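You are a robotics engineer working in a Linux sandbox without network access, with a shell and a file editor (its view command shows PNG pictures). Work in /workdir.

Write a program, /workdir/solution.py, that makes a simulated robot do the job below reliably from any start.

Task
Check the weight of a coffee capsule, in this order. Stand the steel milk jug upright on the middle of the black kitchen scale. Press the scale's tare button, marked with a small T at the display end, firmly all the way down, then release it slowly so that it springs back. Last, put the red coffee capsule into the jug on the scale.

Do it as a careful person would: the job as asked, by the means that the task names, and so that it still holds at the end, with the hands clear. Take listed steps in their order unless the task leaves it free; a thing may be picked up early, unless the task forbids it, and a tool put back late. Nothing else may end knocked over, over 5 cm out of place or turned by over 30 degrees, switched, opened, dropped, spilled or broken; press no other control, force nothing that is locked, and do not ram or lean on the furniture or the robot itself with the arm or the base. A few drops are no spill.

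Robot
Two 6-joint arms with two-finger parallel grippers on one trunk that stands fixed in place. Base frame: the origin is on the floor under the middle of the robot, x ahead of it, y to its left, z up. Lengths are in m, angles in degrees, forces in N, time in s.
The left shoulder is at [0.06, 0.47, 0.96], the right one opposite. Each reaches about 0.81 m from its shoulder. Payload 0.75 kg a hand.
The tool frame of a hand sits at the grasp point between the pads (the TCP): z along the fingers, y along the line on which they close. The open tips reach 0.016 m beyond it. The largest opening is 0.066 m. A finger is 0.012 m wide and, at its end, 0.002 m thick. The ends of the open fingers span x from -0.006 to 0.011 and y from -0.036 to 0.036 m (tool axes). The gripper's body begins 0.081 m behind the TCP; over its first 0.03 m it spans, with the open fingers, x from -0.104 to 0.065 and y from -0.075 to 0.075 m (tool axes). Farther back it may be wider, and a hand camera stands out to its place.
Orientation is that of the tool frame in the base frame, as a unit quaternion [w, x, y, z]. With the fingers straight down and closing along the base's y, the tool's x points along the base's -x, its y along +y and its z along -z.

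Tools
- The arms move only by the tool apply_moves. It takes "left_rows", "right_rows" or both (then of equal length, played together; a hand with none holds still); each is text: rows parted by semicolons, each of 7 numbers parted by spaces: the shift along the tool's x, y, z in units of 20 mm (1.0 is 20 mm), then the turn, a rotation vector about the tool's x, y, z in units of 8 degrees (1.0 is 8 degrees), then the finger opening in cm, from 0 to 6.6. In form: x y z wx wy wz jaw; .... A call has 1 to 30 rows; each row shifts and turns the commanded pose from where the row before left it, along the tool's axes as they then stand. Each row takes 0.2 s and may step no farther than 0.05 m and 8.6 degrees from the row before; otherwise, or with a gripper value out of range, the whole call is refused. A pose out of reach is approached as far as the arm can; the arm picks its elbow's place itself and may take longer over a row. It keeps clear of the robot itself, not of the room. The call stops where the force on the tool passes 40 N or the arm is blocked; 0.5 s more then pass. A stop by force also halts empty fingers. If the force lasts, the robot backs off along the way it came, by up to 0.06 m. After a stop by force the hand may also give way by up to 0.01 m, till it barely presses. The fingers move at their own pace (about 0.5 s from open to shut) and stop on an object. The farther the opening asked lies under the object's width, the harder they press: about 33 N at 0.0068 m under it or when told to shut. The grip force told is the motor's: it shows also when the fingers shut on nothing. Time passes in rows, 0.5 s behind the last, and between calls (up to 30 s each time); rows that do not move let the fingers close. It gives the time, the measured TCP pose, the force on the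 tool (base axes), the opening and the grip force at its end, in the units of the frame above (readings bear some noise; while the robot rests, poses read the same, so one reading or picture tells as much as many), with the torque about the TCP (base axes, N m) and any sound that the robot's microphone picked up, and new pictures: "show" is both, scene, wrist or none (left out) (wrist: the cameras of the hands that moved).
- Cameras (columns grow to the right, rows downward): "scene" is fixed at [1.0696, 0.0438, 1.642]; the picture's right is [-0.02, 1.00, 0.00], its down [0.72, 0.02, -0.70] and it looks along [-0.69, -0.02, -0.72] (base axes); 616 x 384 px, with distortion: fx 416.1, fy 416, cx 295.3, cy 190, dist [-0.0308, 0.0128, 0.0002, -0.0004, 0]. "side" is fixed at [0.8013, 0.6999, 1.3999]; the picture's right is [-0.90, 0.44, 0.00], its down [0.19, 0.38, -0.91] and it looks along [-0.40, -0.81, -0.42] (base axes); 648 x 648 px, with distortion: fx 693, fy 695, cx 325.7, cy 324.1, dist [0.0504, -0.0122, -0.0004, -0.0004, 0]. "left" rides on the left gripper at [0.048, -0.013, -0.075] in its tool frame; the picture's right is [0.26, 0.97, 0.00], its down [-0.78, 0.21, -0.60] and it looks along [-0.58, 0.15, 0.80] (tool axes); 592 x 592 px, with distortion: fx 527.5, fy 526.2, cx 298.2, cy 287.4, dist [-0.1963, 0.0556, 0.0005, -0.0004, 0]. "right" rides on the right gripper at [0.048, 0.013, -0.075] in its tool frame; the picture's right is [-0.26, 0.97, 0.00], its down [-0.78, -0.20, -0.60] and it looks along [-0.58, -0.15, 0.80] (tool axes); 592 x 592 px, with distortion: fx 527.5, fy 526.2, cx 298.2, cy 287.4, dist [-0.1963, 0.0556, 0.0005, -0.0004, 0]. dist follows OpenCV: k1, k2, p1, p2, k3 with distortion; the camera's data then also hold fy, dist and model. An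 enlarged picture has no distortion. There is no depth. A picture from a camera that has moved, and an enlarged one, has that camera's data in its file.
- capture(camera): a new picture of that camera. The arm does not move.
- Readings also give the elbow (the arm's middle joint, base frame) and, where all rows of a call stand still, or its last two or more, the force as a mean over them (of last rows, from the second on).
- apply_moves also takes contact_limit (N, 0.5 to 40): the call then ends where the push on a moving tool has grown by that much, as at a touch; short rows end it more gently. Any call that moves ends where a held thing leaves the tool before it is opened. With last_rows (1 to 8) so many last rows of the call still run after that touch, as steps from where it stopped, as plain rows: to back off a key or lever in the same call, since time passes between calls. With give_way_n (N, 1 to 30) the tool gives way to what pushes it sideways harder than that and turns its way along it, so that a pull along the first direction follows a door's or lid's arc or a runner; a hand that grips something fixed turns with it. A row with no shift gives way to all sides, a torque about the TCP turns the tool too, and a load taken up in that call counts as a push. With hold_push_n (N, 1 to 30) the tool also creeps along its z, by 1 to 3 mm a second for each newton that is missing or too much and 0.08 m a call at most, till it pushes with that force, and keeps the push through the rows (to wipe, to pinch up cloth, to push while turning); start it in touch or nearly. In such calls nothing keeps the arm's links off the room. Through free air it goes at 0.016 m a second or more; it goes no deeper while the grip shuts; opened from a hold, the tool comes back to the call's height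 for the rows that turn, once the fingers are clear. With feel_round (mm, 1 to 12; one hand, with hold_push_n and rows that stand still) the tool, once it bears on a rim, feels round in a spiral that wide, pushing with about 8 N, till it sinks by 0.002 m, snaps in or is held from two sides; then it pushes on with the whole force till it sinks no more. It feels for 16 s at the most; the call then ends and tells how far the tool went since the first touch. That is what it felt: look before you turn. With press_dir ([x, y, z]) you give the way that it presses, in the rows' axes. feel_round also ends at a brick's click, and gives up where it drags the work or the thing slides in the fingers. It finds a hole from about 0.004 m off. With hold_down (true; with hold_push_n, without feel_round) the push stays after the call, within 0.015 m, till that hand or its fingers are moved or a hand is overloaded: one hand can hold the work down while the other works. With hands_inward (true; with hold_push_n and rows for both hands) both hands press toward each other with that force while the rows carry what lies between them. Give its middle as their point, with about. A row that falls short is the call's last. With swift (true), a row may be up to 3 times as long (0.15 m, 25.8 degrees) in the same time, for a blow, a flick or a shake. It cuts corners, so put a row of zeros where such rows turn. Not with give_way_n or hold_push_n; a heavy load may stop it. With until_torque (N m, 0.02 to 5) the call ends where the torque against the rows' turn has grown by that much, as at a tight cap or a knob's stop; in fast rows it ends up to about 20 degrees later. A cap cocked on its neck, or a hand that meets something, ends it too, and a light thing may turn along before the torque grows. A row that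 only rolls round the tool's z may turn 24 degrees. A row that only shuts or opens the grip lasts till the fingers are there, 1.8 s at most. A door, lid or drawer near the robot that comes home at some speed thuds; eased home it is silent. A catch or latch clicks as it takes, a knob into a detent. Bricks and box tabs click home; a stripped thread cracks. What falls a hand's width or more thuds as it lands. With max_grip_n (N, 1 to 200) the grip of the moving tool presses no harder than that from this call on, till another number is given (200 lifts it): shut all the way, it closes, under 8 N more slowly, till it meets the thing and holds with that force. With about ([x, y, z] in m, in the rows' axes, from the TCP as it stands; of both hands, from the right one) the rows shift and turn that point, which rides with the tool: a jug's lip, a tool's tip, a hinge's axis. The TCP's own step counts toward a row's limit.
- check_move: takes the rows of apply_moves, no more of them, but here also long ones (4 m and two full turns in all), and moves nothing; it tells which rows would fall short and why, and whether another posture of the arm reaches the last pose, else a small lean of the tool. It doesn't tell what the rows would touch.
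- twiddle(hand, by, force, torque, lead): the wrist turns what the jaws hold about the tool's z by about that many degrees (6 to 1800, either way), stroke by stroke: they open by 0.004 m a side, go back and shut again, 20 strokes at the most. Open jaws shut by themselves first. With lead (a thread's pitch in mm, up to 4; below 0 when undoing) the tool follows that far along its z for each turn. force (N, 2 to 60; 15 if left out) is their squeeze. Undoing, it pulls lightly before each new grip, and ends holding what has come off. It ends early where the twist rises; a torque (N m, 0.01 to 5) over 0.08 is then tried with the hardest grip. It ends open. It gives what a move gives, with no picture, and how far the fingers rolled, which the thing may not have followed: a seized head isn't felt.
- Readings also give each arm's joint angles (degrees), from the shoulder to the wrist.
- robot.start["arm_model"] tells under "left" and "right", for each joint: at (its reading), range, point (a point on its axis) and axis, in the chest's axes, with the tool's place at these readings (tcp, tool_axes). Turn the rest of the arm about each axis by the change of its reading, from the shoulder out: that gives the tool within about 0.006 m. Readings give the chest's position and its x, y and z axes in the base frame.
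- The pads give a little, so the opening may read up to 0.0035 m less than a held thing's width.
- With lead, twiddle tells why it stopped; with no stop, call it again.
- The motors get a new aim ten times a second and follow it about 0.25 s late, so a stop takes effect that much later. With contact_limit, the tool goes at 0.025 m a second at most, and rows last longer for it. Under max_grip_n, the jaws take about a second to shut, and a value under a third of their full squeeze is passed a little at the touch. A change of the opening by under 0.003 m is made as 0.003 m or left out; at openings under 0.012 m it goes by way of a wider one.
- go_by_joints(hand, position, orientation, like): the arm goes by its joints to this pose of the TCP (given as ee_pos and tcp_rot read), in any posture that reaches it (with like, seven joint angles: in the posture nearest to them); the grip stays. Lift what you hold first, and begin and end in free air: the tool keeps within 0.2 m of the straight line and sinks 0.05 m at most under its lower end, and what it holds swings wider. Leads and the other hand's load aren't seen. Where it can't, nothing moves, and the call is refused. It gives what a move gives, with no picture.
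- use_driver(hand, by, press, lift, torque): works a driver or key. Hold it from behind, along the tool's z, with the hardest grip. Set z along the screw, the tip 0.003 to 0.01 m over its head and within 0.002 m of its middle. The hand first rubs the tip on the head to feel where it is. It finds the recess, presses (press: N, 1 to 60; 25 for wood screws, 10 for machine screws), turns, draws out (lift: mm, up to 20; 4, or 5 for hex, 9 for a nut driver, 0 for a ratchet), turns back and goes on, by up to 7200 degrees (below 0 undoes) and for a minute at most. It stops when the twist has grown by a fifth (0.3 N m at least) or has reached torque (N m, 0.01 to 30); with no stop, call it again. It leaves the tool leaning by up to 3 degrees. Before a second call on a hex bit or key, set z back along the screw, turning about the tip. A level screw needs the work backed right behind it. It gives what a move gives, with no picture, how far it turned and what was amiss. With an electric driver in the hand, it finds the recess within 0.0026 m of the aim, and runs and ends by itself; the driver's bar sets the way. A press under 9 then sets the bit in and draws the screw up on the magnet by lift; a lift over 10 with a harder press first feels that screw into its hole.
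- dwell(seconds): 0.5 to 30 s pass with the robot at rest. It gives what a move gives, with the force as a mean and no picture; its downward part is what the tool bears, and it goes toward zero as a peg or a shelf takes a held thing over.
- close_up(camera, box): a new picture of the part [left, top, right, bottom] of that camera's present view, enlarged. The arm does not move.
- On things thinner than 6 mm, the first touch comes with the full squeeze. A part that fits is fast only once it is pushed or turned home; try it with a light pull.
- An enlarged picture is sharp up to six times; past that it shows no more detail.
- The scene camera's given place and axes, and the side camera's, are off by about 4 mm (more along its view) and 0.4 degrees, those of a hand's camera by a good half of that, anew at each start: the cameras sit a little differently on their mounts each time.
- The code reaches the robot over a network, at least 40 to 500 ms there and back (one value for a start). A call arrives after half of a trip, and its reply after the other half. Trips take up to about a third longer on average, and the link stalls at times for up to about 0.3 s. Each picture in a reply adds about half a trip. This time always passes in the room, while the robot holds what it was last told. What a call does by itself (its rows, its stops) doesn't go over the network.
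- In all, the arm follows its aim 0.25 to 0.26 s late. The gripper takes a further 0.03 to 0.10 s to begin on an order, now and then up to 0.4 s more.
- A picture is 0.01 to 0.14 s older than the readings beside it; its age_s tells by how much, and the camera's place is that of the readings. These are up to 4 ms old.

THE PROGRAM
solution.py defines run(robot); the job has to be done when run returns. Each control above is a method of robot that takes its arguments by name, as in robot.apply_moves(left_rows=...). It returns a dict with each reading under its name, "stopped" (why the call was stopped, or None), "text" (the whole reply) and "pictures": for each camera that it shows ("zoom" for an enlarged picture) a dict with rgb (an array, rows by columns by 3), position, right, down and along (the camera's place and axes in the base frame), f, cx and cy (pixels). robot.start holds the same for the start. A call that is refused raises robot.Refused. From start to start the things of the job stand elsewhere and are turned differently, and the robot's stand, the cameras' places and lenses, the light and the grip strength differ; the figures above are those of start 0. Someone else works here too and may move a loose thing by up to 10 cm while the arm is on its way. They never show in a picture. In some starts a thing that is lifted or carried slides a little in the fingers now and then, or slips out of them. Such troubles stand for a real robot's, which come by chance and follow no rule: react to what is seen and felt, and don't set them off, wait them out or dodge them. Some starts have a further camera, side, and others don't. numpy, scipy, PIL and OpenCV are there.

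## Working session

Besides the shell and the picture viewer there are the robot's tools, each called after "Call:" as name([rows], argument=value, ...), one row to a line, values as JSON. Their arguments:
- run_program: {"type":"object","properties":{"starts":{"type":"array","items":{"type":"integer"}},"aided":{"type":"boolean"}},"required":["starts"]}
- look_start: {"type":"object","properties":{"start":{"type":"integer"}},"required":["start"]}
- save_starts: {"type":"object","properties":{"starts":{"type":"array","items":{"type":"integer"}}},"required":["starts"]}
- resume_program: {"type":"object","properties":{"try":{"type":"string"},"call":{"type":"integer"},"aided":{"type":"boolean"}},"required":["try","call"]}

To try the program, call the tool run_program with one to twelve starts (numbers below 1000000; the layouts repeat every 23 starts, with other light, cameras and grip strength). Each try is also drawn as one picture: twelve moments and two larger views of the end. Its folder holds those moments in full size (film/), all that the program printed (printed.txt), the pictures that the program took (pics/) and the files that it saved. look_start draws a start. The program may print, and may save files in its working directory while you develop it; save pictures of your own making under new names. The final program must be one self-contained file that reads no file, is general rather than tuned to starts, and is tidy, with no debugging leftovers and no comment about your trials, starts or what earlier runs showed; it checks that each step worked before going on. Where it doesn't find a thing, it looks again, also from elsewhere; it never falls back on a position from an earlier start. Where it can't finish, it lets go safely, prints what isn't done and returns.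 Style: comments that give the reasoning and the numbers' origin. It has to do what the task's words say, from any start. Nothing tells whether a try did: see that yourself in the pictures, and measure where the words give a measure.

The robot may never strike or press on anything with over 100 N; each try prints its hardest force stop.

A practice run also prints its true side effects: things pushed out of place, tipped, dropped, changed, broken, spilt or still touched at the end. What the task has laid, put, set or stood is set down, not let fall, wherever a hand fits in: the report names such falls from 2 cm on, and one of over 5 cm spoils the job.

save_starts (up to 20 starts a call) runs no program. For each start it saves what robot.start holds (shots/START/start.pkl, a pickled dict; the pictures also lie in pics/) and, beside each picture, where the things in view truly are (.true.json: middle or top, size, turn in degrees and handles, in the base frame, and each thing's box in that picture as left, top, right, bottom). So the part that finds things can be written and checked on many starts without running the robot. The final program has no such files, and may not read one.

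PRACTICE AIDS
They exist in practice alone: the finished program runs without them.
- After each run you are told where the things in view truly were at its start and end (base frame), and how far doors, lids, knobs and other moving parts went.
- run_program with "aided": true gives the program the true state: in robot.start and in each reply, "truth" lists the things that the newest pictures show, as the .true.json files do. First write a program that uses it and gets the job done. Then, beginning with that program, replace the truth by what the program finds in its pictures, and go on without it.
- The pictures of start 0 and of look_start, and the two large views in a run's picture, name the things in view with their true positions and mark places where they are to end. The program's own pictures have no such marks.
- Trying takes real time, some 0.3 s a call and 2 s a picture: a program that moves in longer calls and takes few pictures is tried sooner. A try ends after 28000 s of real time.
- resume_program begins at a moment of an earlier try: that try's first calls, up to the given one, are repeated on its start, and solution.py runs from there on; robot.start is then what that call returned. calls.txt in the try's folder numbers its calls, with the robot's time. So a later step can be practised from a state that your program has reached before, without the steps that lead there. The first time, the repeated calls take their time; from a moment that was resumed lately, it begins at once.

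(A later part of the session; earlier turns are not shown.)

```bash
cd /workdir && cat src/60_planner.py src/70_job.py
```

```text
# ---------------------------------------------------------------- choosing hands and grasps

APPROACH = 0.05                             # hands line up this far back along their fingers
LIFT = 0.055                                # clears the scale even if the jug slides 3 cm down
# The fingers come in about 1.5 cm off each side of the jug's wall, and 1 cm off the capsule's cup.
OPENING = {"jug": 0.036, "capsule": 0.046}
PUSH_OPENING = 0.056                        # the tips then meet the jug 45 degrees to each side
# Leaning adds reach; past 50 degrees the hand's camera would come down on the worktop.
LEANS = np.arange(0, 51, 5)


def jug_grasps():
    """Hand poses in the jug's frame, their leans and their costs.

    The jug is too wide for the hand, so its wall is pinched, clear of handle and spout. Held
    so, it stays upright if the grip falters; held by the handle, it would swing and tip over.
    The hand leans along the wall, with the covered part of the pads centred on it. That part
    grows longer with the lean and the wall is curved, so a leaning hand goes in less deep."""
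    azimuth, heading, lean = combinations(np.outer((1, -1), np.arange(50, 131, 10)).ravel(),
                                          (90, -90), LEANS)
    tips = np.stack(np.broadcast_arrays(JUG_RIM - 0.001, 0.008 * np.tan(lean) * np.sign(heading),
                                        JUG_HEIGHT - 0.023 + 0.009 * lean), axis=-1)
    return turn(Z, azimuth) @ hand_at(tips, heading, lean), lean, 0.3 * np.cos(azimuth) ** 2


def capsule_grasps(lying):
    """The same for the capsule: by its cup, with the tips 1 cm up, clear of the flange.
    On its side it is best taken across its axis, else along it."""
    heading, lean = combinations(np.arange(0, 360, 10), LEANS)
    costs = lying * (0.5 * np.sin(heading) ** 2 + 1.5 * np.sin(2 * heading) ** 2)
    return hand_at((0, 0, 0.015), heading, lean) @ shift(z=0.006), lean, costs


def lean_cost(name, lean):
    """Past 30 degrees the pads only wedge on the jug's curved wall, and it twists in them."""
    return 0.7 * lean + (name == "jug") * np.maximum(lean / (10 * DEG) - 3, 0) ** 2


class Planner(Looker):
    """Weighs the ways to do a step. A cost of 1 is a slight drawback, 4 a real risk."""

    RELAY_COST, PUSH_COST, WORST_COST = 2.0, 5.0, 14.0
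    YAWS = np.arange(0, 360, 15) * DEG

    def pan(self):
        return self.belief.thing("scale") @ shift(*PAN)

    def worker(self):
        """The arm that works at the scale: the one whose shoulder is nearer."""
        return min(self.arms.values(), key=lambda arm: norm(self.pan()[:3, 3] - SHOULDER[arm.side]))

    def strain(self, arm, tools):
        """The cost of reaching these poses and of lining up behind them. A stretched arm is
        less exact and reads much friction, so an elbow bend of 30 degrees costs 1."""
        joints = self.belief.joints(arm.side, np.stack([tools, tools @ shift(z=-APPROACH)]))
        spare = leeway(joints)
        cost = np.maximum(3 - joints[..., BEND] / (15 * DEG), 0) ** 2
        return np.where(spare > 0, cost + np.maximum(1 - spare / (10 * DEG), 0), np.inf).max(axis=0)

    def crowding(self, arm, tools, opening, ignore):
        """The cost of what is near a hand that comes to these poses and leaves them:
        1 for a gap of 1 cm, 4 for a touch."""
        lined_up = tools @ shift(z=-APPROACH)
        stages = np.stack([tools, tools @ shift(z=-APPROACH / 2), lined_up,
                           self.lifted(arm, tools, LIFT), self.lifted(arm, lined_up, LIFT)])
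        return np.maximum(2 - self.clearance(arm, stages, opening, ignore).min(axis=0) / 0.01, 0) ** 2

    def pick_costs(self, arm, name, ways):
        tools = self.belief.thing(name) @ ways
        costs = self.strain(arm, tools) + 0.4 * (arm is not self.busy)      # no idle change of arms
        near = np.isfinite(costs)
        if near.any():
            costs[near] += self.crowding(arm, tools[near], OPENING[name], [name])
        return costs

    def best_carry(self, arm, name, ways, costs, goals, goal_costs):
        """The cheapest pair of a grasp and a place to set the thing down with it."""
        chosen = np.flatnonzero(costs <= costs.min() + 5)
        turning = abs(wrap(bearing(goals[:, :3, X]) - self.belief[name][2]))
        totals = (costs[chosen, None] + self.strain(arm, goals @ ways[chosen, None])
                  + goal_costs + turning / (600 * DEG))
        # Crowding is slow to reckon, so only the best are tested for it.
        way, goal = np.unravel_index(np.argsort(totals, axis=None)[:300], totals.shape)
        grasps = ways[chosen[way]]
        totals = totals[way, goal] + self.crowding(arm, goals[goal] @ grasps, OPENING[name], [name])
        best = totals.argmin()
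        return totals[best], arm, grasps[best], goals[goal[best]]

    def pan_goals(self, short):
        """The jug's poses on the pan, or `short` of its middle toward the working arm, and
        their costs. The foot stays on the glass and off the display, and the handle should
        not stand in the way to the button."""
        scale = self.belief.thing("scale")
        toward = place(np.linalg.inv(scale), SHOULDER[self.worker().side][None])[0, :2] - PAN[:2]
        room = np.array([-DISPLAY[X] - DISPLAY_HALF[X], SCALE_HALF[Y]]) - JUG_FOOT - 0.005
        spot = np.clip(PAN[:2] + short * toward / norm(toward), -room, room)
        off_button = abs(wrap(self.YAWS - bearing(BUTTON - PAN)))
        return (scale @ shift(*spot, SCALE_TOP) @ turn(Z, self.YAWS),
                np.maximum(1 - off_button / (70 * DEG), 0) + self.PUSH_COST * (short > 0))

    def relay_goals(self, arm, name):
        """Poses on bare worktop where this arm can leave a thing and the working arm can take
        it over, with their costs."""
        worker, (x, y) = self.worker(), np.mgrid[0.2:0.75:0.015, -0.5:0.5:0.015].reshape(2, -1)
        radius, grip = (JUG_FOOT, 0.07) if name == "jug" else (CAPSULE_FLANGE[0, 0], 0.01)
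        spots = np.c_[x, y, np.full(len(x), self.belief.table)]
        room = self.gap(spots, [name]) - radius
        spots, room = spots[room > 0.012], room[room > 0.012]

        def reaching(arm):
            heading = bearing(spots - SHOULDER[arm.side])
            return np.min([self.strain(arm, hand_at(spots + (0, 0, grip), heading, lean))
                           + lean_cost(name, lean) for lean in LEANS * DEG], axis=0)

        way = norm(spots - self.belief.thing(name)[:3, 3]) + norm(self.pan()[:3, 3] - spots)
        costs = (self.RELAY_COST + reaching(worker) + np.maximum(2 - room / 0.02, 0) ** 2
                 + (way - way.min(initial=1)) / 0.3)
        best = np.argsort(costs + reaching(arm))[:12]
        # With handle and spout in line with the working arm, the wall is free on both sides.
        askance = self.YAWS - bearing(spots[best] - SHOULDER[worker.side])[:, None]
        return ((shift(*spots[best].T)[:, None] @ turn(Z, self.YAWS)).reshape(-1, 4, 4),
                (costs[best, None] + 0.3 * np.sin(askance) ** 2).ravel())

    def plan(self, name, arms):
        """The next move of a thing by one of these arms: its cost, the arm, the grasp, and the
        pose to set it down at, which is None for the jug's inside. If the working arm cannot
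        well take the thing and bring it there in one go, it is first put where it can. If the
        pan is far, the jug is set on the scale short of it, to be pushed the rest of the way."""
        worker = self.worker()
        ways, leans, costs = (jug_grasps() if name == "jug" else
                              capsule_grasps(self.belief.found[name] is lying_capsule_outline))
        picks = {arm: costs + lean_cost(name, leans) + self.pick_costs(arm, name, ways)
                 for arm in arms}
        direct = picks.get(worker, np.array([np.inf]))
        options = [(direct.min(), worker, ways[direct.argmin()], None)]
        for arm, pick in picks.items():
            if pick.min() + self.RELAY_COST < direct.min():
                goals, goal_costs = self.relay_goals(arm, name)
                if len(goals):
                    options.append(self.best_carry(arm, name, ways, pick, goals, goal_costs))
        if name == "jug" and direct.min() == min(option[0] for option in options) < np.inf:
            options = [self.best_carry(worker, name, ways, direct, *self.pan_goals(short))
                       for short in ([0.0] if self.belief.on_scale("jug") else [0.0, 0.035, 0.06])]
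        return min(options, key=lambda option: option[0])

    def plan_push(self, arm):
        """The first and last pose of a push of the jug to the pan's middle; None if there is no
        easy one. The open fingertips cradle it, which centres it between them. They bear on it
        25 mm up, where it cannot tip, and come down behind the reach of its handle."""
        jug, pan = self.belief.thing("jug")[:3, 3], self.pan()[:3, 3]
        # The tips' upper corners lead their middle by 5 mm; the arm gives by 3 mm as it pushes.
        cradle = np.sqrt(JUG_FOOT ** 2 - (PUSH_OPENING / 2) ** 2) + 0.005 - 0.003
        behind = np.array([[-HANDLE[:, 0].max() - 0.02, 0, 0.025], [-cradle, 0, 0.025]])
        tools = (shift(*np.transpose([jug, pan])) @ turn(Z, bearing(pan - jug))
                 @ hand_at(behind, 0, 45 * DEG))
        cost = self.strain(arm, tools).max() + self.crowding(arm, tools, PUSH_OPENING, ["jug"]).max()
        return tools if cost < 4 else None

    def plan_press(self, arm):
        """The pose, in the scale's frame, with the shut fingertips' lowest edge on the button."""
        scale = self.belief.thing("scale")
        button = place(scale, BUTTON[None])[0]
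        heading, lean, roll = combinations(np.arange(-45, 46, 15), np.arange(10, 51, 5),
                                           np.arange(-60, 61, 20))
        tools = hand_at(button, bearing(button - SHOULDER[arm.side]) + heading, lean, roll)
        corners = place(tools, np.concatenate([finger_corners(0, side, 0) for side in (1, -1)]))
        lowest = np.exp((button[Z] - corners[..., Z:]) / 0.001)     # those within a millimetre count
        tools[:, :3, 3] += button - (corners * lowest).sum(axis=1) / lowest.sum(axis=1)
        costs = (self.strain(arm, tools) + lean + 0.5 * abs(roll) + 0.2 * abs(heading)
                 + self.crowding(arm, tools, 0.03, ["scale", "clutter"]))
        if costs.min() > self.WORST_COST:
            raise Trouble("the hand has no safe way to the tare button")
        return np.linalg.inv(scale) @ tools[costs.argmin()]

    def plan_drop(self, arm, opening):
        """The pose with the capsule as deep in the jug as the fingers go at this opening.
        They widen too fast to reach the bottom."""
        mouth = self.middle("jug")
        heading, lean = combinations(np.arange(-30, 31, 15), np.arange(0, 66, 5))
        tools = hand_at(mouth, bearing(mouth - SHOULDER[arm.side]) + heading, lean) @ shift(z=0.007)
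        points = place(tools, hand_points(opening)) - mouth
        # All that comes within 6 mm of the wall, or over the handle, stays 4 mm over the rim.
        radius = norm(points[..., :2])
        over_jug = (radius > JUG_RIM - 0.006) & (radius < HANDLE[:, 0].max() + 0.015)
        depth = np.where(over_jug, points[..., Z], np.inf).min(axis=1) - 0.004
        tools[:, Z, 3] -= depth
        costs = self.strain(arm, tools) - depth / 0.02 + 0.2 * abs(heading)
        if costs.min() > self.WORST_COST:
            raise Trouble("the hand cannot reach into the jug")
        return tools[costs.argmin()]


# ---------------------------------------------------------------- the job

class Job(Planner):
    # The squeeze: all there is for the steel jug, little for the thin capsule.
    SQUEEZE = {"jug": 200, "capsule": 8}
    # What the opening reads on the jug's wall, and on the capsule's cup or flange.
    HELD_WIDTH = {"jug": (0.0012, 0.011), "capsule": (0.017, 0.040)}
    # How well a thing's place is known after it has been set down: it may have slid in the grip.
    SET_DOWN = (0.008, 0.008, 10 * DEG, 0, 0, 0)

    def __init__(self, robot):
        super().__init__(robot)
        self.corrected = self.tared = self.loaded = False

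    def holds(self, arm, name):
        least, most = self.HELD_WIDTH[name]
        return arm.jaw == 0 and least < arm.opening < most

    def check_hold(self, arm, name):
        if not self.holds(arm, name):
            raise Trouble(f"the {name} is not in the fingers")

    def let_go(self, arm, name):
        arm.set_jaw(OPENING[name])
        self.straight(arm, self.where(arm) @ shift(z=-APPROACH))

    def grasp(self, arm, name, grasp):
        self.travel(arm, self.belief.thing(name) @ grasp @ shift(z=-APPROACH))
        self.confirm(arm, name)
        arm.set_jaw(OPENING[name])
        self.settle(arm, self.belief.thing(name) @ grasp)
        arm.set_jaw(0, self.SQUEEZE[name])
        if not self.holds(arm, name):
            self.let_go(arm, name)
            self.belief.put(name, self.belief[name][:4], self.SET_DOWN, self.belief.found[name])
            raise Trouble(f"the fingers missed the {name}")

    def carry_level(self, arm, grasp, goal, height):
        """Takes the jug to over `goal`, upright and low. The wrist goes straight, which keeps
        it in reach, while the hand turns the way that its roll joint allows."""
        start = self.where(arm) @ np.linalg.inv(grasp)
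        start = shift(*start[:2, 3], goal[Z, 3]) @ turn(Z, bearing(start[:3, X]))
        wrists = np.array([start, goal]) @ grasp @ shift(z=-HAND_LENGTH)
        waist = bearing(wrists[:, :3, 3] - SHOULDER[arm.side])
        yaw = np.diff(waist + wrap(bearing(-wrists[:, :3, X]) - waist))[0]
        count = int(max(abs(yaw) / (6 * DEG), norm(goal[:3, 3] - start[:3, 3]) / 0.02)) + 2
        path = turn(Z, np.linspace(0, yaw, count)) @ wrists[0]
        path[:, :3, 3] = np.linspace(*wrists[:, :3, 3], count)
        tools = self.lifted(arm, path @ shift(z=HAND_LENGTH), height)
        self.follow(arm, self.belief.joints(arm.side, tools), 0.03)

    def set_down(self, arm, name, grasp, goal):
        """Brings a held thing to stand at `goal`; the fingers still hold it."""
        tool, height = goal @ grasp, SCALE_TOP * (goal[Z, 3] > self.belief.table + SCALE_TOP / 2)
        if name == "jug":
            # Pinched at one side, it hangs askew by 4 degrees, with its foot 4.5 mm nearer the hand.
            tool[:2, 3] -= 0.0045 * (tool @ TIPS - goal)[:2, 3] / JUG_RIM
            self.carry_level(arm, grasp, goal, LIFT - height)
        else:
            self.travel(arm, self.lifted(arm, tool, LIFT))
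        self.check_hold(arm, name)
        self.swing(arm, self.lifted(arm, tool, 0.015))
        # Aiming 5 mm too low makes sure of the touch; the soft arm presses with some 4 N.
        self.swing(arm, self.lifted(arm, tool, -0.005), 0.004, learn=False)
        self.belief.put(name, [*goal[:2, 3], bearing(goal[:3, X]), height], self.SET_DOWN, OUTLINE[name])
        if height:
            self.check_unmoved("scale")

    def put_into_jug(self, arm):
        opening = arm.opening + 0.008       # the pads give by up to 3.5 mm; the rest frees it
        tool = self.plan_drop(arm, opening)
        self.rise(arm)
        self.travel(arm, self.lifted(arm, tool, 0.06))
        self.check_unmoved("jug")
        self.swing(arm, self.lifted(arm, tool, 0.035))
        self.check_hold(arm, "capsule")
        self.settle(arm, tool)
        arm.set_jaw(opening)
        self.rise(arm)

    def move(self, name):
        """Moves a thing one stage on. What has become of it, the next step's looks will tell."""
        self.park()
        self.free = FreeMap()
        for camera in self.fixed_views:
            self.map_clutter(self.fixed_view(camera))
        # The close looks may show that the other arm does better. That one then keeps the task.
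        arm = self.plan(name, self.arms.values())[1]
        for last_choice in False, True:
            if arm is self.worker():
                self.inspect(arm, "scale" if name == "jug" else "jug")
            if name == "capsule" and not self.jug_centred():
                return
            self.inspect(arm, name)
            cost, best_arm, grasp, goal = self.plan(name, [arm] if last_choice else self.arms.values())
            if best_arm is arm:
                break
            arm = best_arm
        if cost > self.WORST_COST:
            raise Trouble(f"neither hand has a safe way to move the {name}")
        self.grasp(arm, name, grasp)
        origin = self.belief.thing(name)
        del self.belief.found[name]
        try:
            self.swing(arm, self.lifted(arm, origin @ grasp, LIFT))
            self.check_hold(arm, name)
            if goal is None:
                self.put_into_jug(arm)
            else:
                self.set_down(arm, name, grasp, goal)
                self.let_go(arm, name)
        except Trouble:
            self.belief.found.pop(name, None)
            self.lost_at[name] = arm, self.where(arm)[:2, 3]
            if self.holds(arm, name):       # where it came from, there is room and the arm reaches
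                self.swing(arm, self.lifted(arm, self.where(arm), 0.03))
                self.set_down(arm, name, grasp, origin)
                self.let_go(arm, name)
            raise

    def push_jug(self):
        """Slides a jug that stands on the scale to the middle. Tells whether it could."""
        arm = self.worker()
        tools = self.plan_push(arm) if self.belief.on_scale("jug") else None
        if tools is None:
            return False
        self.travel(arm, self.lifted(arm, tools[0], LIFT))
        self.check_unmoved("jug")
        arm.set_jaw(PUSH_OPENING)
        self.settle(arm, tools[0])
        self.straight(arm, tools[1], 0.006)
        self.belief.put("jug", [*self.pan()[:2, 3], self.belief["jug"][2], SCALE_TOP], self.SET_DOWN,
                        jug_outline)
        arm.set_jaw(WIDE_OPEN)
        self.straight(arm, tools[0])
        return True

    def jug_offset(self):
        return norm((self.belief.thing("jug") - self.pan())[:2, 3])

    def jug_centred(self):
        """Within 12 mm of the pan's middle. Once it has been corrected or the scale tared,
        up to 2 cm, half the radius of its foot, is not worth the risk of another touch."""
        allowed = 0.02 if self.corrected or self.tared else 0.012
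        return self.belief.on_scale("jug") and self.jug_offset() < allowed

    def tare(self):
        arm = self.worker()
        press = self.plan_press(arm)
        self.travel(arm, self.lifted(arm, self.belief.thing("scale") @ press, LIFT))
        self.confirm(arm, "scale")
        arm.set_jaw(0)
        tool = self.belief.thing("scale") @ press
        self.settle(arm, self.lifted(arm, tool, 0.008))
        # Some 6 N take the button down to its stop, 2 mm deep, where it clicks; twice that is firm.
        touch, arm.heard = self.belief.joints(arm.side, tool), ""
        self.follow(arm, [touch, pushing_down(arm.side, touch, 12)], 0.003, learn=False)
        if "click" not in arm.heard:
            self.follow(arm, [pushing_down(arm.side, touch, 18)], 0.003, learn=False)
        clicked = "click" in arm.heard
        self.swing(arm, self.lifted(arm, tool, 0.008), 0.001, learn=False)      # 5 mm a second
        self.rise(arm)
        if not clicked:
            del self.belief.found["scale"]  # to be sought afresh
            raise Trouble("the tare button did not click")
        if self.read_display(arm) == "weight":
            raise Trouble("the display has not gone to zero")
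        self.tared = True

    def capsule_in_jug(self):
        """The jug's wall can hide the capsule from every camera. So it counts as inside
        when the display has left zero and it is not seen lying anywhere else."""
        arm = self.worker()
        if self.read_display(arm) == "zero":
            return False
        view = self.inspect(arm, "jug")
        return not (self.see(view, "capsule", self.middle("jug")) or self.survey("capsule"))

    def step(self):
        """Does the next thing that is due. Tells whether the job is done."""
        for name in "scale", "jug":
            if name not in self.belief.found:
                self.find(name)
        if "capsule" not in self.belief.found and not self.loaded:
            self.loaded = self.tared and self.capsule_in_jug()
            if not self.loaded:
                self.find("capsule")
        if self.loaded and self.jug_centred():
            return True
        if self.jug_offset() < SCALE_HALF[Y] and not (self.tared and self.jug_centred()):
            self.inspect(self.worker(), "jug")
            self.inspect(self.worker(), "scale")
        if not self.jug_centred():
            self.corrected = self.belief.on_scale("jug")
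            self.tared = self.loaded        # an empty jug that is set anew is tared anew
            if not self.push_jug():
                self.move("jug")
        elif not self.tared:
            self.tare()
        elif not self.loaded:
            self.move("capsule")
        return False

    def back_off(self):
        """Lets go of anything still held, low over the worktop, and lifts the hand clear."""
        arm = self.busy
        if arm:
            for name in self.HELD_WIDTH:
                if self.holds(arm, name):
                    low = 0.068 if name == "jug" else 0.01      # the tips' height in a grasp
                    drop = (self.where(arm) @ TIPS)[Z, 3] - self.belief.table - low
                    self.swing(arm, self.lifted(arm, self.where(arm), -drop), 0.006, learn=False)
                    self.let_go(arm, name)
            self.rise(arm)

    def not_done(self):
        standing = {"scale", "jug"} <= self.belief.found.keys() and self.jug_centred()
        steps = {"the jug is not on the middle of the scale": standing,
                 "the scale is not tared": self.tared, "the capsule is not in the jug": self.loaded}
        return [text for text, done in steps.items() if not done]

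    def work(self):
        for arm in self.arms.values():
            arm.go_by_joints(self.parking(arm))
        # The job takes four to six steps; the rest is for troubles, but not one over and over.
        troubles = []
        for _ in range(40):
            try:
                self.back_off()
                if self.step():
                    break
            except (Trouble, self.robot.Refused) as trouble:
                print(f"Trouble: {trouble}.")
                troubles.append(str(trouble))
                if troubles.count(str(trouble)) == 6:
                    break


def run(robot):
    job = Job(robot)
    job.work()
    try:
        job.back_off()
        job.park()
    except (Trouble, robot.Refused) as trouble:
        print(f"The hand could not be parked: {trouble}.")
    missing = job.not_done()
    print("Not done: " + "; ".join(missing) + "." if missing else "Done.")
```

```bash
cd /workdir && cat dev/dbg.py && cat runs/023_start69/debug.txt | cut -c1-260 | sed -n 1,200p | grep -n -B8 -A8 "STOP" ; ls runs/023_start69; sed -n 55,70p runs/023_start69/calls.txt | cut -c1-200
```

```text
# ================= development only
import pickle as _pickle, time
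np.set_printoptions(linewidth=200, suppress=True, precision=1)
DBG = open('debug.txt', 'w'); LOG = []; SEES = []; SPY = []
def say(*a): print(*a, file=DBG, flush=True)
def truth_of(things):
    out = {}
    for t in things:
        y = t.get('yaw', 0) * DEG
        if t['name'] == 'milk pitcher': out['jug'] = np.r_[np.array(t['centre'][:2]) - .0175 * np.array([np.cos(y), np.sin(y)]), y]; out['jugzt'] = (t['centre'][2], t['tilt'])
        if t['name'] == 'coffee capsule': out['capsule'] = np.r_[t['centre'][:2], 0]; out['capzt'] = (t['centre'][2], t['tilt'])
        if t['name'] == 'kitchen scale pan': y += np.pi / 2; out['scale'] = np.r_[np.array(t['top'][:2]) - .018 * np.array([np.cos(y), np.sin(y)]), y]
        if 'tare' in t['name']: out['button'] = t['now']
    return out
class Spy:
    def __init__(s, r):
        s.r = r; s.start = r.start; s.Refused = r.Refused; s.truth = truth_of(r.start.get('truth', [])); s.clock = 0; s.last = r.start; LOG.append(('start', {}, r.start))
    def __getattr__(s, n):
        def call(**kw):
            try: rep = getattr(s.r, n)(**kw)
            except s.Refused as e: say('  REFUSED', n, e); raise
            s.truth.update(truth_of(rep.get('truth', []))); s.clock = rep.get('clock', s.clock)
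            if 'left_ee_pos' in rep: s.last = rep
            LOG.append((n, kw, rep))
            if rep.get('stopped'): say('  STOP', len(LOG) - 1, rep['stopped'])
            if rep.get('heard'): say('  SOUND', len(LOG) - 1, rep['heard'])
            return rep
        return call
_follow = Arm.follow
def follow(s, path, *a, **k):
    r = _follow(s, path, *a, **k); g = forward(s.side, path[-1])
    say(f'  #{len(LOG)-1} t{s.robot.clock:.0f} {s.side} to', np.round((g @ TIPS)[:3, 3] * 1000), 'miss', (s.tool @ TIPS - g @ TIPS)[:3, 3] * 1000, 'bend', round(s.joints[2] / DEG), 'open', round(s.opening * 1000, 1), 'F', s.robot.last[s.side + '_ft_force'])
    return r
Arm.follow = follow
FITS = []; _fit = View.fit
def fit(s, *a):
    r = _fit(s, *a); FITS.append(f'{r[2]:.2f}/{r[3]:.1f}'); return r
View.fit = fit
def _dump(b):
    d = copy.deepcopy(b).__dict__; d['found'] = {k: v.__name__ for k, v in d['found'].items()}; return d
_see = Belief.see
def see(s, view, name, centre, span):
    FITS.clear(); old = s[name].copy(); pre = copy.deepcopy(s); r = _see(s, view, name, centre, span)
    t = SPY[0].truth.get(name); e = None
    if t is not None: e = (s[name][:3] - t); e = np.array([e[0] * 1000, e[1] * 1000, wrap(e[2]) / DEG])
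    ch = s[name] - old
    say(f' #{len(LOG)-1} SEE {view.camera} {name} {r}', ' '.join(FITS[:3]) + (f' ..{len(FITS)} max {max(FITS)}' if len(FITS) > 3 else ''), (s.found[name].__name__[:5] + f' z{s[name][3]*1000:.0f} tilt{norm(s[name][4:])/DEG:.0f}' if r == 'moved' else ''), 'chg', np.array([ch[0] * 1000, ch[1] * 1000, wrap(ch[2]) / DEG]), 'err', e, 'table', round(s.table * 1000, 1))
    SEES.append(dict(call=len(LOG) - 1, name=name, centre=centre, span=span, pre=_dump(pre), post=_dump(s), ok=r, camera=view.camera,
                     mount=getattr(view, 'mount', None), visible=np.packbits(view.visible > .5), truth=dict(SPY[0].truth)))
    return r
Belief.see = see
def traced(cls, name, show):
    old = getattr(cls, name)
    def new(s, *a, **k):
        try: r = old(s, *a, **k)
        except Trouble as e:
            if name == 'step': say('TROUBLE', e)
            raise
        text = show(s, a, r)
        if text is not None: say(name.upper(), f'#{len(LOG)-1}', text)
        return r
    setattr(cls, name, new)
def _desc(s, arm, tool):
    q = s.belief.joints(arm.side, tool); return 'lean%.0f bend%.0f roll%.0f' % (np.arccos(-tool[2, 2]) / DEG, q[2] / DEG, q[5] / DEG)
traced(Job, 'step', lambda s, a, r: None)
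traced(Job, 'plan', lambda s, a, r: f"{a[0]} c{r[0]:.1f} {r[1].side} {_desc(s, r[1], s.belief.thing(a[0]) @ r[2])} gap {1000 * s.clearance(r[1], s.belief.thing(a[0]) @ r[2], OPENING[a[0]], [a[0]]):.0f} -> " + ('jug' if r[3] is None else f"{r[3][:3, 3] * 1000} yaw {bearing(r[3][:3, 0]) / DEG:.0f}") if np.isfinite(r[0]) else 'none')
traced(Job, 'plan_press', lambda s, a, r: _desc(s, a[0], s.belief.thing('scale') @ r))
traced(Job, 'plan_drop', lambda s, a, r: _desc(s, a[0], r))
traced(Job, 'plan_push', lambda s, a, r: f"{r is not None} off {(s.belief.thing('jug') - s.pan())[:2, 3] * 1000} alpha {wrap(s.belief['jug'][2] - bearing((s.belief.thing('jug') - s.pan())[:3, 3])) / DEG:.0f}")
_tare = Job.tare
def tare(s):
    t = SPY[0].truth
    say('TARE off', (s.belief.thing('jug') - s.pan())[:2, 3] * 1000, 'true', (t['jug'][:2] - t['scale'][:2] - .018 * np.array([np.cos(t['scale'][2]), np.sin(t['scale'][2])])) * 1000 if 'jug' in t and 'scale' in t else ''); _tare(s)
Job.tare = tare
traced(Belief, 'see_fingers', lambda s, a, r: f"{a[0].camera} {r} {s[a[0].camera + ' camera'][:3] * 1000}")
traced(Job, 'grasp', lambda s, a, r: f"{a[1]} opening {a[0].opening * 1000:.1f}")
traced(View, 'read_display', lambda s, a, r: str(r))
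_run = run
def run(robot):
    robot = Spy(robot); SPY.append(robot)
    try: _run(robot)
    except Exception:
        import traceback; print(traceback.format_exc())
    say('END clock', robot.clock, 'calls', len(LOG))
    _pickle.dump(dict(log=LOG, sees=SEES), open('log.pkl', 'wb'))
46- #54 SEE left capsule there 0.73/1.0  chg [-0.   0.1 -0.3] err [ 1.9  2.8 -3. ] table 900.0
47-PLAN #54 capsule c1.7 left lean50 bend29 roll-12 gap 19 -> jug
48-  #55 t92 left to [533. -49. 943.] miss [  0.    1.4 -12.8] bend 47 open 65.9 F [19.8, -22.2, -1.0]
49- #56 SEE left capsule there 0.74/1.0  chg [-0.1 -0.1 -0. ] err [ 1.8  2.7 -3. ] table 900.3
50-  #58 t95 left to [561. -76. 911.] miss [1.2 2.6 2.1] bend 29 open 46.1 F [-23.7, 25.1, -1.5]
51-  #59 t95 left to [561. -76. 911.] miss [ 0.7  1.1 -2.4] bend 30 open 46.1 F [5.8, -6.3, 5.8]
52-  #60 t96 left to [561. -76. 911.] miss [ 0.1 -0.5 -0.7] bend 29 open 46.1 F [-23.8, 27.0, -2.4]
53-GRASP #61 capsule opening 26.6
54:  STOP 62 stopped in row 7 (left hand): the force on the tool passed its limit at 40 N (the readings are from after the stop); the commanded pose is now the measured one
55-  #63 t101 left to [562. -77. 966.] miss [  0.3   2.7 -39.7] bend 29 open 26.6 F [18.0, -19.9, 1.8]
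56-  #64 t103 left to [562. -77. 966.] miss [ 3.7  2.5 -6.9] bend 27 open 26.6 F [-2.3, 0.3, -8.4]
57-PLAN_DROP #64 lean45 bend42 roll-2
58-  #65 t104 left to [ 561.  -70. 1063.] miss [-0.4 -0.5 -3. ] bend 27 open 26.6 F [-1.7, 0.3, -9.2]
59-  #66 t107 left to [ 670.  186. 1065.] miss [1.1 3.9 1.8] bend 42 open 26.6 F [24.7, -11.9, 4.6]
60- #67 SEE scene jug there 0.88/1.0  chg [ 0.7  0.2 -0.1] err [2.  2.5 0.4] table 900.1
61-  #68 t109 left to [ 673.  185. 1040.] miss [-0.5  2.9  2.5] bend 43 open 26.6 F [-1.7, 1.3, 4.5]
62-  #69 t110 left to [ 676.  183. 1005.] miss [0.2 1.5 4.2] bend 41 open 26.6 F [-25.2, 11.5, -7.1]
calls.txt
debug.txt
film
film.png
log.pkl
pics
printed.txt
solution.py
55 91.6 s apply_moves
56 91.7 s capture
57 92.8 s apply_moves
58 94.6 s apply_moves
59 95.3 s apply_moves
60 96.1 s apply_moves
61 98.2 s apply_moves
62 100.0 s apply_moves
63 100.8 s go_by_joints
64 102.6 s apply_moves
65 104.3 s apply_moves
66 106.9 s apply_moves
67 107.0 s close_up
68 108.6 s apply_moves
69 110.0 s apply_moves
70 110.8 s apply_moves
```

```bash
cd /workdir && cat runs/023_start71/debug.txt | cut -c1-240 | head -120
```

```text
 #4 SEE scene scale moved 0.88/1.0 0.52/0.9 0.34/1.0 ..4 max 0.88/1.0 scale z0 tilt0 chg [592.6  26.4  -0.4] err [-5.4 -3.6 -0.4] table 895.4
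 #6 SEE scene jug moved 0.89/1.0 0.12/1.0 0.19/1.0 ..4 max 0.89/1.0 jug_o z0 tilt0 chg [ 433.8 -153.5  -54.4] err [-7.5 -3.3 -2.4] table 894.5
 #8 SEE scene capsule moved 0.79/1.0 0.10/1.0 0.00/0.0 ..21 max 0.98/1.0 capsu z10 tilt1 chg [ 668.7 -103.6   -2.5] err [ 2.7  6.4 -2.5] table 894.6
PLAN #10 jug c3.5 right lean15 bend71 roll-83 gap 47 -> [395.  -20.  894.6] yaw -60
  #11 t18 right to [ 391. -174. 1082.] miss [ 0.2 -4.4  2.1] bend 46 open 66.0 F [-12.8, -11.7, -10.2]
SEE_FINGERS #12 right True [ 1.2  0.6 -4.6]
 #12 SEE right jug there 0.80/1.0  chg [4.9 2.2 0.4] err [-2.6 -1.3 -2. ] table 897.9
PLAN #12 jug c3.2 right lean15 bend69 roll-85 gap 47 -> [395.  -20.  897.9] yaw -60
  #13 t23 right to [ 410. -181. 1016.] miss [-0.5 -0.4  2.8] bend 61 open 66.0 F [10.0, 6.0, 2.8]
 #14 SEE right jug None 0.00/0.0 0.08/1.0 0.09/0.9 ..6 max 0.11/1.0  chg [0. 0. 0.] err [-79.9 -40.7  -5. ] table 897.9
 #15 SEE scene jug moved 0.04/1.0 0.89/1.0 0.28/1.0 ..6 max 0.89/1.0 jug_o z0 tilt0 chg [82.1 41.3  2.6] err [-0.8 -1.4 -2.4] table 897.9
TROUBLE the jug has been moved
  #16 t27 right to [ 404. -185. 1058.] miss [-0.9 -1.6 -2.4] bend 62 open 66.0 F [15.0, 9.6, 5.2]
  #17 t31 right to [ 297. -473. 1151.] miss [-0.2 -0.2  3.6] bend 77 open 66.0 F [10.9, 0.3, 8.1]
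PLAN #19 jug c4.1 right lean25 bend51 roll-61 gap 48 -> [395.   25.  897.9] yaw -45
  #20 t36 right to [ 459. -148. 1070.] miss [0.4 2.6 1.2] bend 42 open 66.0 F [-15.3, -12.3, -9.1]
 #21 SEE right jug there 0.80/1.0  chg [2.5 0.5 0.1] err [ 1.7 -1.  -2.3] table 899.1
PLAN #21 jug c3.4 right lean25 bend50 roll-60 gap 48 -> [410.  -20.  899.1] yaw -60
  #22 t39 right to [ 483. -129. 1014.] miss [-0.2 -0.3 -1.6] bend 47 open 66.0 F [2.7, 1.6, 6.0]
 #23 SEE right jug there 0.83/0.8  chg [ 1.   0.5 -0. ] err [ 2.7 -0.5 -2.4] table 898.8
  #25 t42 right to [ 484. -107.  969.] miss [ 0.8  0.5 -0.7] bend 49 open 36.0 F [2.7, 1.2, 6.0]
GRASP #26 jug opening 3.8
  #27 t46 right to [ 481. -109. 1023.] miss [-1.  -1.2 -8.9] bend 50 open 3.8 F [9.1, 6.0, -4.3]
  #28 t48 right to [ 370.  -16. 1023.] miss [-0.6  2.1 -1.7] bend 60 open 3.8 F [15.7, 17.4, 3.3]
  #29 t50 right to [376. -15. 984.] miss [-0.4 -0.1 -2.5] bend 61 open 3.8 F [-2.4, -2.5, 2.2]
  #30 t52 right to [377. -15. 964.] miss [0.5 1.1 2.8] bend 59 open 3.8 F [-12.5, -15.9, -6.8]
  #32 t56 right to [ 374.  -34. 1012.] miss [1.  0.  6.6] bend 57 open 35.7 F [-0.4, 2.1, -7.8]
  #33 t57 right to [ 371.  -39. 1056.] miss [ 0.6 -0.4  5.4] bend 57 open 35.7 F [12.3, 14.7, 6.6]
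  #34 t61 right to [ 295. -471. 1151.] miss [0.7 0.9 1.6] bend 77 open 35.7 F [10.5, 0.9, 8.6]
PLAN #36 jug c5.7 left lean50 bend75 roll-26 gap 50 -> [619.6  30.7 916.8] yaw -60
  #37 t66 left to [ 448.  123. 1090.] miss [0.3 1.9 2.4] bend 35 open 66.0 F [-17.9, 16.2, -13.0]
SEE_FINGERS #38 left True [-0.7  2.  -1.9]
 #38 SEE left scale there 0.05/0.9 0.89/0.9 0.38/0.9 ..6 max 0.90/0.9  chg [-0.1  2.3 -0.3] err [ 3.6  3.  -0.4] table 899.0
  #39 t70 left to [ 350.   28. 1074.] miss [-1.6 -0.6  4. ] bend 35 open 66.0 F [-14.5, 21.1, -13.4]
 #40 SEE left jug there 0.71/1.0  chg [6.1 5.2 3.1] err [ 4.4  2.1 -2.9] table 899.3
PLAN #40 jug c5.2 left lean50 bend74 roll-30 gap 50 -> [619.1  31.6 917.3] yaw -60
  #41 t73 left to [ 369.  -14. 1006.] miss [ 0.3  0.6 -1.4] bend 81 open 66.0 F [9.9, -16.5, 2.1]
 #42 SEE left jug there 0.65/0.8 0.10/0.7 0.08/0.6 ..5 max 0.65/0.8  chg [-0.9  0.1  0.4] err [ 3.5  2.2 -2.5] table 899.7
  #44 t77 left to [399. -39. 974.] miss [ 0.2 -0.1 -1.6] bend 75 open 36.0 F [-10.1, 15.3, -0.2]
GRASP #45 jug opening 8.1
  #46 t81 left to [ 398.  -36. 1029.] miss [-0.5 -2.  -2.1] bend 74 open 5.9 F [3.4, -4.3, -8.2]
  #47 t84 left to [ 595.    7. 1034.] miss [ 1.1  2.5 -3.1] bend 34 open 5.9 F [-25.1, 18.8, -9.1]
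  #48 t86 left to [ 599.    9. 1012.] miss [-0.6 -0.4 -2.2] bend 34 open 5.9 F [4.9, -3.7, 5.6]
  #49 t87 left to [600.   8. 992.] miss [ 0.6 -0.4 10.4] bend 33 open 5.9 F [-24.8, 17.6, -2.7]
 #50 SEE scene scale there 0.94/0.7  chg [ 0.1 -0.1 -0. ] err [ 3.3  1.4 -0.2] table 899.7
  #52 t92 left to [ 576.   36. 1035.] miss [-0.2  0.1  1.4] bend 47 open 35.7 F [24.4, -16.5, 5.1]
  #53 t93 left to [ 572.   39. 1071.] miss [ 0.3  1.6 -0.8] bend 47 open 35.7 F [18.6, -15.4, 3.3]
  #54 t95 left to [ 534.   81. 1064.] miss [ 2.  -0.   2.5] bend 39 open 35.7 F [-0.3, 1.4, -10.2]
 #56 SEE left jug there 0.78/1.0  chg [ 5.6 -9.1 -1.3] err [ 1.2  4.2 -0.7] table 899.9
  #57 t98 left to [ 441.  123. 1093.] miss [0.8 0.9 1.3] bend 36 open 65.7 F [-1.3, 1.8, -9.7]
 #58 SEE left scale there 0.96/0.8  chg [ 0.2 -0.1 -0. ] err [ 2.9  2.8 -0.2] table 899.9
TARE off [  5.9 -10. ] true [  7.5 -11.7]
PLAN_PRESS #58 lean40 bend48 roll3
  #59 t101 left to [517. -22. 980.] miss [-0.3 -3.7  1.8] bend 46 open 65.7 F [4.7, -3.8, 7.9]
 #60 SEE left scale None 1.00/0.2 0.88/0.1 0.49/0.3 ..5 max 1.00/0.2  chg [0. 0. 0.] err [ 2.9  2.8 -0.2] table 899.9
 #61 SEE scene scale there 0.94/0.9  chg [ 0.1 -0.1 -0. ] err [ 3.   2.7 -0.2] table 899.9
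  #63 t106 left to [517. -22. 933.] miss [ 0.1 -1.3  5.3] bend 47 open 0.0 F [4.7, -4.3, 5.9]
  #64 t107 left to [517. -22. 933.] miss [-0.3 -0.5  1. ] bend 48 open 0.0 F [4.4, -5.8, 5.8]
  SOUND 65 click
  #65 t111 left to [512. -16. 891.] miss [ 7.  -3.7 32.7] bend 48 open 0.0 F [0.6, -0.9, 16.5]
  #68 t127 left to [517. -22. 933.] miss [-2.3  1.1 -5.4] bend 49 open 0.0 F [8.8, -8.6, -6.0]
  #69 t130 left to [ 509.  -15. 1068.] miss [-0.9  1.2  5.8] bend 50 open 0.0 F [12.0, -12.5, 0.5]
  #70 t132 left to [ 445.   76. 1010.] miss [2.5 2.6 2.4] bend 44 open 0.0 F [-16.7, 16.3, -10.0]
 #72 SEE left scale there 0.75/0.7 0.76/0.7 0.51/0.6 ..10 max 0.76/0.7  chg [-0.1  0.3 -0. ] err [ 2.9  3.  -0.3] table 900.3
READ_DISPLAY #72 zero
  #73 t135 left to [ 442.   84. 1059.] miss [1.2 0.9 3.4] bend 43 open 65.8 F [12.9, -11.9, 2.5]
  #74 t139 left to [ 296.  461. 1152.] miss [-1.8  3.1 -2.5] bend 78 open 65.8 F [10.7, -1.3, 8.6]
PLAN #76 capsule c8.1 right lean51 bend37 roll-38 gap 2 -> [ 455.  -110.   900.3] yaw -45
  #77 t145 right to [ 611. -131.  955.] miss [-2.6 -0.2  0.1] bend 45 open 35.7 F [-18.7, -12.1, -3.3]
 #79 SEE right capsule there 0.09/1.0 0.73/1.0 0.00/0.0 ..24 max 0.98/1.0  chg [-5.8 -8.7  7.3] err [3.3 2.5 4.4] table 900.7
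PLAN #79 capsule c5.2 right lean46 bend39 roll-10 gap 11 -> [ 455.  -110.   900.7] yaw -60
  #80 t150 right to [ 640. -129.  941.] miss [-0.2 -0.1 -2.5] bend 52 open 65.8 F [2.5, 1.4, 5.1]
 #81 SEE right capsule there 0.67/1.0  chg [-0.2 -0.  -0.1] err [3.  2.4 4.4] table 900.6
  #83 t153 right to [ 669. -108.  907.] miss [ 0.8 -0.3  3.4] bend 39 open 45.8 F [-9.7, -6.1, 2.1]
  #84 t154 right to [ 669. -108.  907.] miss [ 0.5  1.1 -1.8] bend 39 open 45.8 F [-11.9, -8.0, 2.0]
  #85 t155 right to [ 669. -108.  907.] miss [-1.  -1.3 -4.6] bend 39 open 45.8 F [15.7, 9.1, -3.1]
  #86 t156 right to [ 669. -108.  907.] miss [-0.3 -0.9 -5.2] bend 40 open 45.8 F [27.4, 16.0, -1.6]
GRASP #87 capsule opening 28.2
  #88 t160 right to [ 671. -107.  962.] miss [0.2 2.6 2.4] bend 39 open 28.2 F [19.5, 10.8, -1.9]
  #89 t166 right to [ 459. -116.  966.] miss [-1.7 -1.3 -1.3] bend 62 open 27.6 F [0.1, 0.2, 4.0]
  #90 t168 right to [ 459. -117.  928.] miss [1.8 2.1 1.9] bend 61 open 27.6 F [-10.2, -16.7, -1.6]
  #91 t170 right to [ 458. -118.  909.] miss [ 0.5 -0.6  2.9] bend 62 open 27.6 F [1.2, 3.6, 7.1]
  #93 t173 right to [ 428. -101.  946.] miss [-1.2 -0.1 -0.7] bend 60 open 46.5 F [1.7, -0.8, -8.0]
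  #94 t175 right to [ 421. -111. 1066.] miss [-0.8  0.1  0.5] bend 60 open 46.5 F [5.0, 10.0, -2.2]
  #95 t179 right to [ 295. -473. 1150.] miss [-2.3 -0.5 -0.7] bend 78 open 46.5 F [9.8, 1.2, 8.0]
PLAN #97 capsule c1.0 left lean50 bend45 roll-36 gap 21 -> jug
  #98 t184 left to [ 538.   76. 1056.] miss [ 0.1  1.2 -1.1] bend 49 open 65.8 F [-17.0, 14.0, -6.4]
 #99 SEE left jug there 0.78/1.0  chg [ 0.1 -0.  -0. ] err [ 1.1  4.2 -0.7] table 900.6
  #100 t187 left to [410. -60. 959.] miss [-4.1 -5.  -1.2] bend 42 open 65.8 F [-15.9, 24.3, -6.3]
 #101 SEE left capsule there 0.75/1.0  chg [-0.1  1.   0.1] err [  1.9   3.  -59.9] table 900.4
PLAN #101 capsule c0.6 left lean50 bend46 roll-37 gap 21 -> jug
  #102 t192 left to [433. -80. 942.] miss [-1.3  1.  -3.5] bend 59 open 65.8 F [1.0, -0.4, 4.4]
 #103 SEE left capsule there 0.66/1.0  chg [-0.5  0.4 -0.1] err [  1.4   3.4 -60. ] table 900.8
  #105 t195 left to [ 462. -104.  910.] miss [-0.2 -0.9  2.2] bend 46 open 45.8 F [-7.1, 9.6, 2.7]
  #106 t196 left to [ 462. -104.  910.] miss [-0.8  0.4 -3.8] bend 47 open 45.8 F [11.0, -19.1, 0.4]
  #107 t197 left to [ 462. -104.  910.] miss [-0.5  0.5 -0.6] bend 46 open 45.8 F [-2.9, 4.7, -8.3]
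GRASP #108 capsule opening 26.7
  #109 t201 left to [ 463. -106.  965.] miss [ 0.1  1.1 -1.1] bend 46 open 26.7 F [14.8, -25.2, -0.4]
PLAN_DROP #109 lean60 bend42 roll3
  #110 t203 left to [ 458.  -97. 1073.] miss [-0.2  0.4 -3.9] bend 47 open 26.7 F [3.9, -5.2, -5.7]
  #111 t205 left to [ 627.   29. 1073.] miss [-1.4  0.6 -0.4] bend 42 open 25.9 F [-20.9, 15.9, -6.1]
 #112 SEE scene jug there 0.88/1.0  chg [ 0.3 -1.1 -0.2] err [ 1.4  2.9 -0.8] table 900.7
  #113 t207 left to [ 629.   27. 1048.] miss [-0.3 -1.3  6.2] bend 42 open 25.9 F [-7.4, 3.8, 2.6]
  #114 t209 left to [ 632.   25. 1013.] miss [ 1.5 -0.7 -1.1] bend 41 open 25.9 F [-24.4, 18.1, -6.2]
  #116 t212 left to [ 628.   28. 1075.] miss [-0.9 -0.3 -8.6] bend 41 open 34.8 F [8.0, -6.7, -3.8]
  #117 t213 left to [ 625.   29. 1079.] miss [0.5 0.7 0.6] bend 41 open 34.8 F [16.9, -11.1, 1.6]
  #118 t217 left to [ 445.   76. 1011.] miss [1.7 3.9 3.6] bend 43 open 34.8 F [-11.1, 11.1, -5.3]
 #120 SEE left scale there 0.80/0.7 0.80/0.7 0.58/0.4 ..9 max 0.80/0.7  chg [ 0.  0. -0.] err [ 2.6  2.7 -0.3] table 900.8
READ_DISPLAY #120 weight
  #121 t221 left to [ 538.   76. 1056.] miss [-0.   1.2 -0.7] bend 48 open 65.9 F [22.3, -17.2, 8.0]
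 #122 SEE left jug there 0.80/1.0  chg [ 0.2  0.  -0. ] err [ 1.4  4.  -0.6] table 900.8
 #122 SEE left capsule None   chg [0. 0. 0.] err [-176.4 -116.8  -60. ] table 900.8
  #123 t225 left to [ 296.  461. 1152.] miss [1.5 1.1 2.6] bend 77 open 65.9 F [10.6, -0.8, 9.4]
END clock 225.1 calls 126
```

```bash
cd /workdir && cat dev/bias.py; cat dev/sum.sh; cat shots/0/*scene*.true.json 2>/dev/null | head -60; ls shots/0 shots/0/pics 2>/dev/null
```

```text
import re,glob,sys,numpy as np
for d in sorted(sum([glob.glob(f'/workdir/runs/{p}_*') for p in sys.argv[1:]],[])):
    try: L=open(d+'/debug.txt').read().split('\n')
    except: continue
    goal=None;tips=None
    for i,l in enumerate(L):
        m=re.match(r'PLAN #\d+ jug c\S+ (\w+) lean(\d+).*-> \[(.*)\] yaw (\S+)',l)
        if m: goal=np.array(m.group(3).split(),float);arm=m.group(1);lean=m.group(2);yaw=float(m.group(4));tips=None;g=False
        if l.startswith('GRASP') and 'jug' in l: g=True
        m=re.match(r'  #\d+ t\d+ \w+ to \[(.*?)\] miss \[(.*?)\] bend (\d+) open (\S+)',l)
        if m and goal is not None and g and float(m.group(4))<11: tips=np.array(m.group(1).split(),float);miss=np.array(m.group(2).split(),float)
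        m=re.match(r' #\d+ SEE (left|right) jug (\w+) .*chg \[(.*?)\]',l)
        if m and tips is not None and g:
            ch=np.array(m.group(3).split(),float)
            if abs(tips[2]-goal[2]-70)<20:
                u=(tips-goal)[:2];u/=np.linalg.norm(u);f=goal[:2]-[60,470 if arm=='left' else -470];f/=np.linalg.norm(f)
                t=np.array([-u[1],u[0]]);t*=np.sign(t@f)
                print(d[-12:],arm,'lean',lean,'scale' if goal[2]>912 else 'table',m.group(2),'toward pinch %.1f fwd %.1f dyaw %.1f'%(ch[:2]@u,ch[:2]@t,ch[2]),'pinch side %.2f'%np.cross(f,u),'miss',np.round(miss[:2]@u,1),np.round(miss[:2]@t,1),miss[2])
            tips=None;g=False
#!/bin/bash
# usage: sum.sh prefix
cd /workdir; for d in $(ls -d runs/$1_* | sort -t t -k3 -n); do echo "== $d $(tail -1 $d/printed.txt) $(grep END $d/debug.txt)"; grep -E "TROUBLE|TARE|PLAN_PUSH|STOP|REFUSED|SOUND.*(thud|crack)" $d/debug.txt | cut -c1-150; done
shots/0:
pics
start.pkl

shots/0/pics:
000_left.json
000_left.png
000_left.true.json
000_right.json
000_right.png
000_right.true.json
000_scene.json
000_scene.png
000_scene.true.json
000_side.json
000_side.png
000_side.true.json
```

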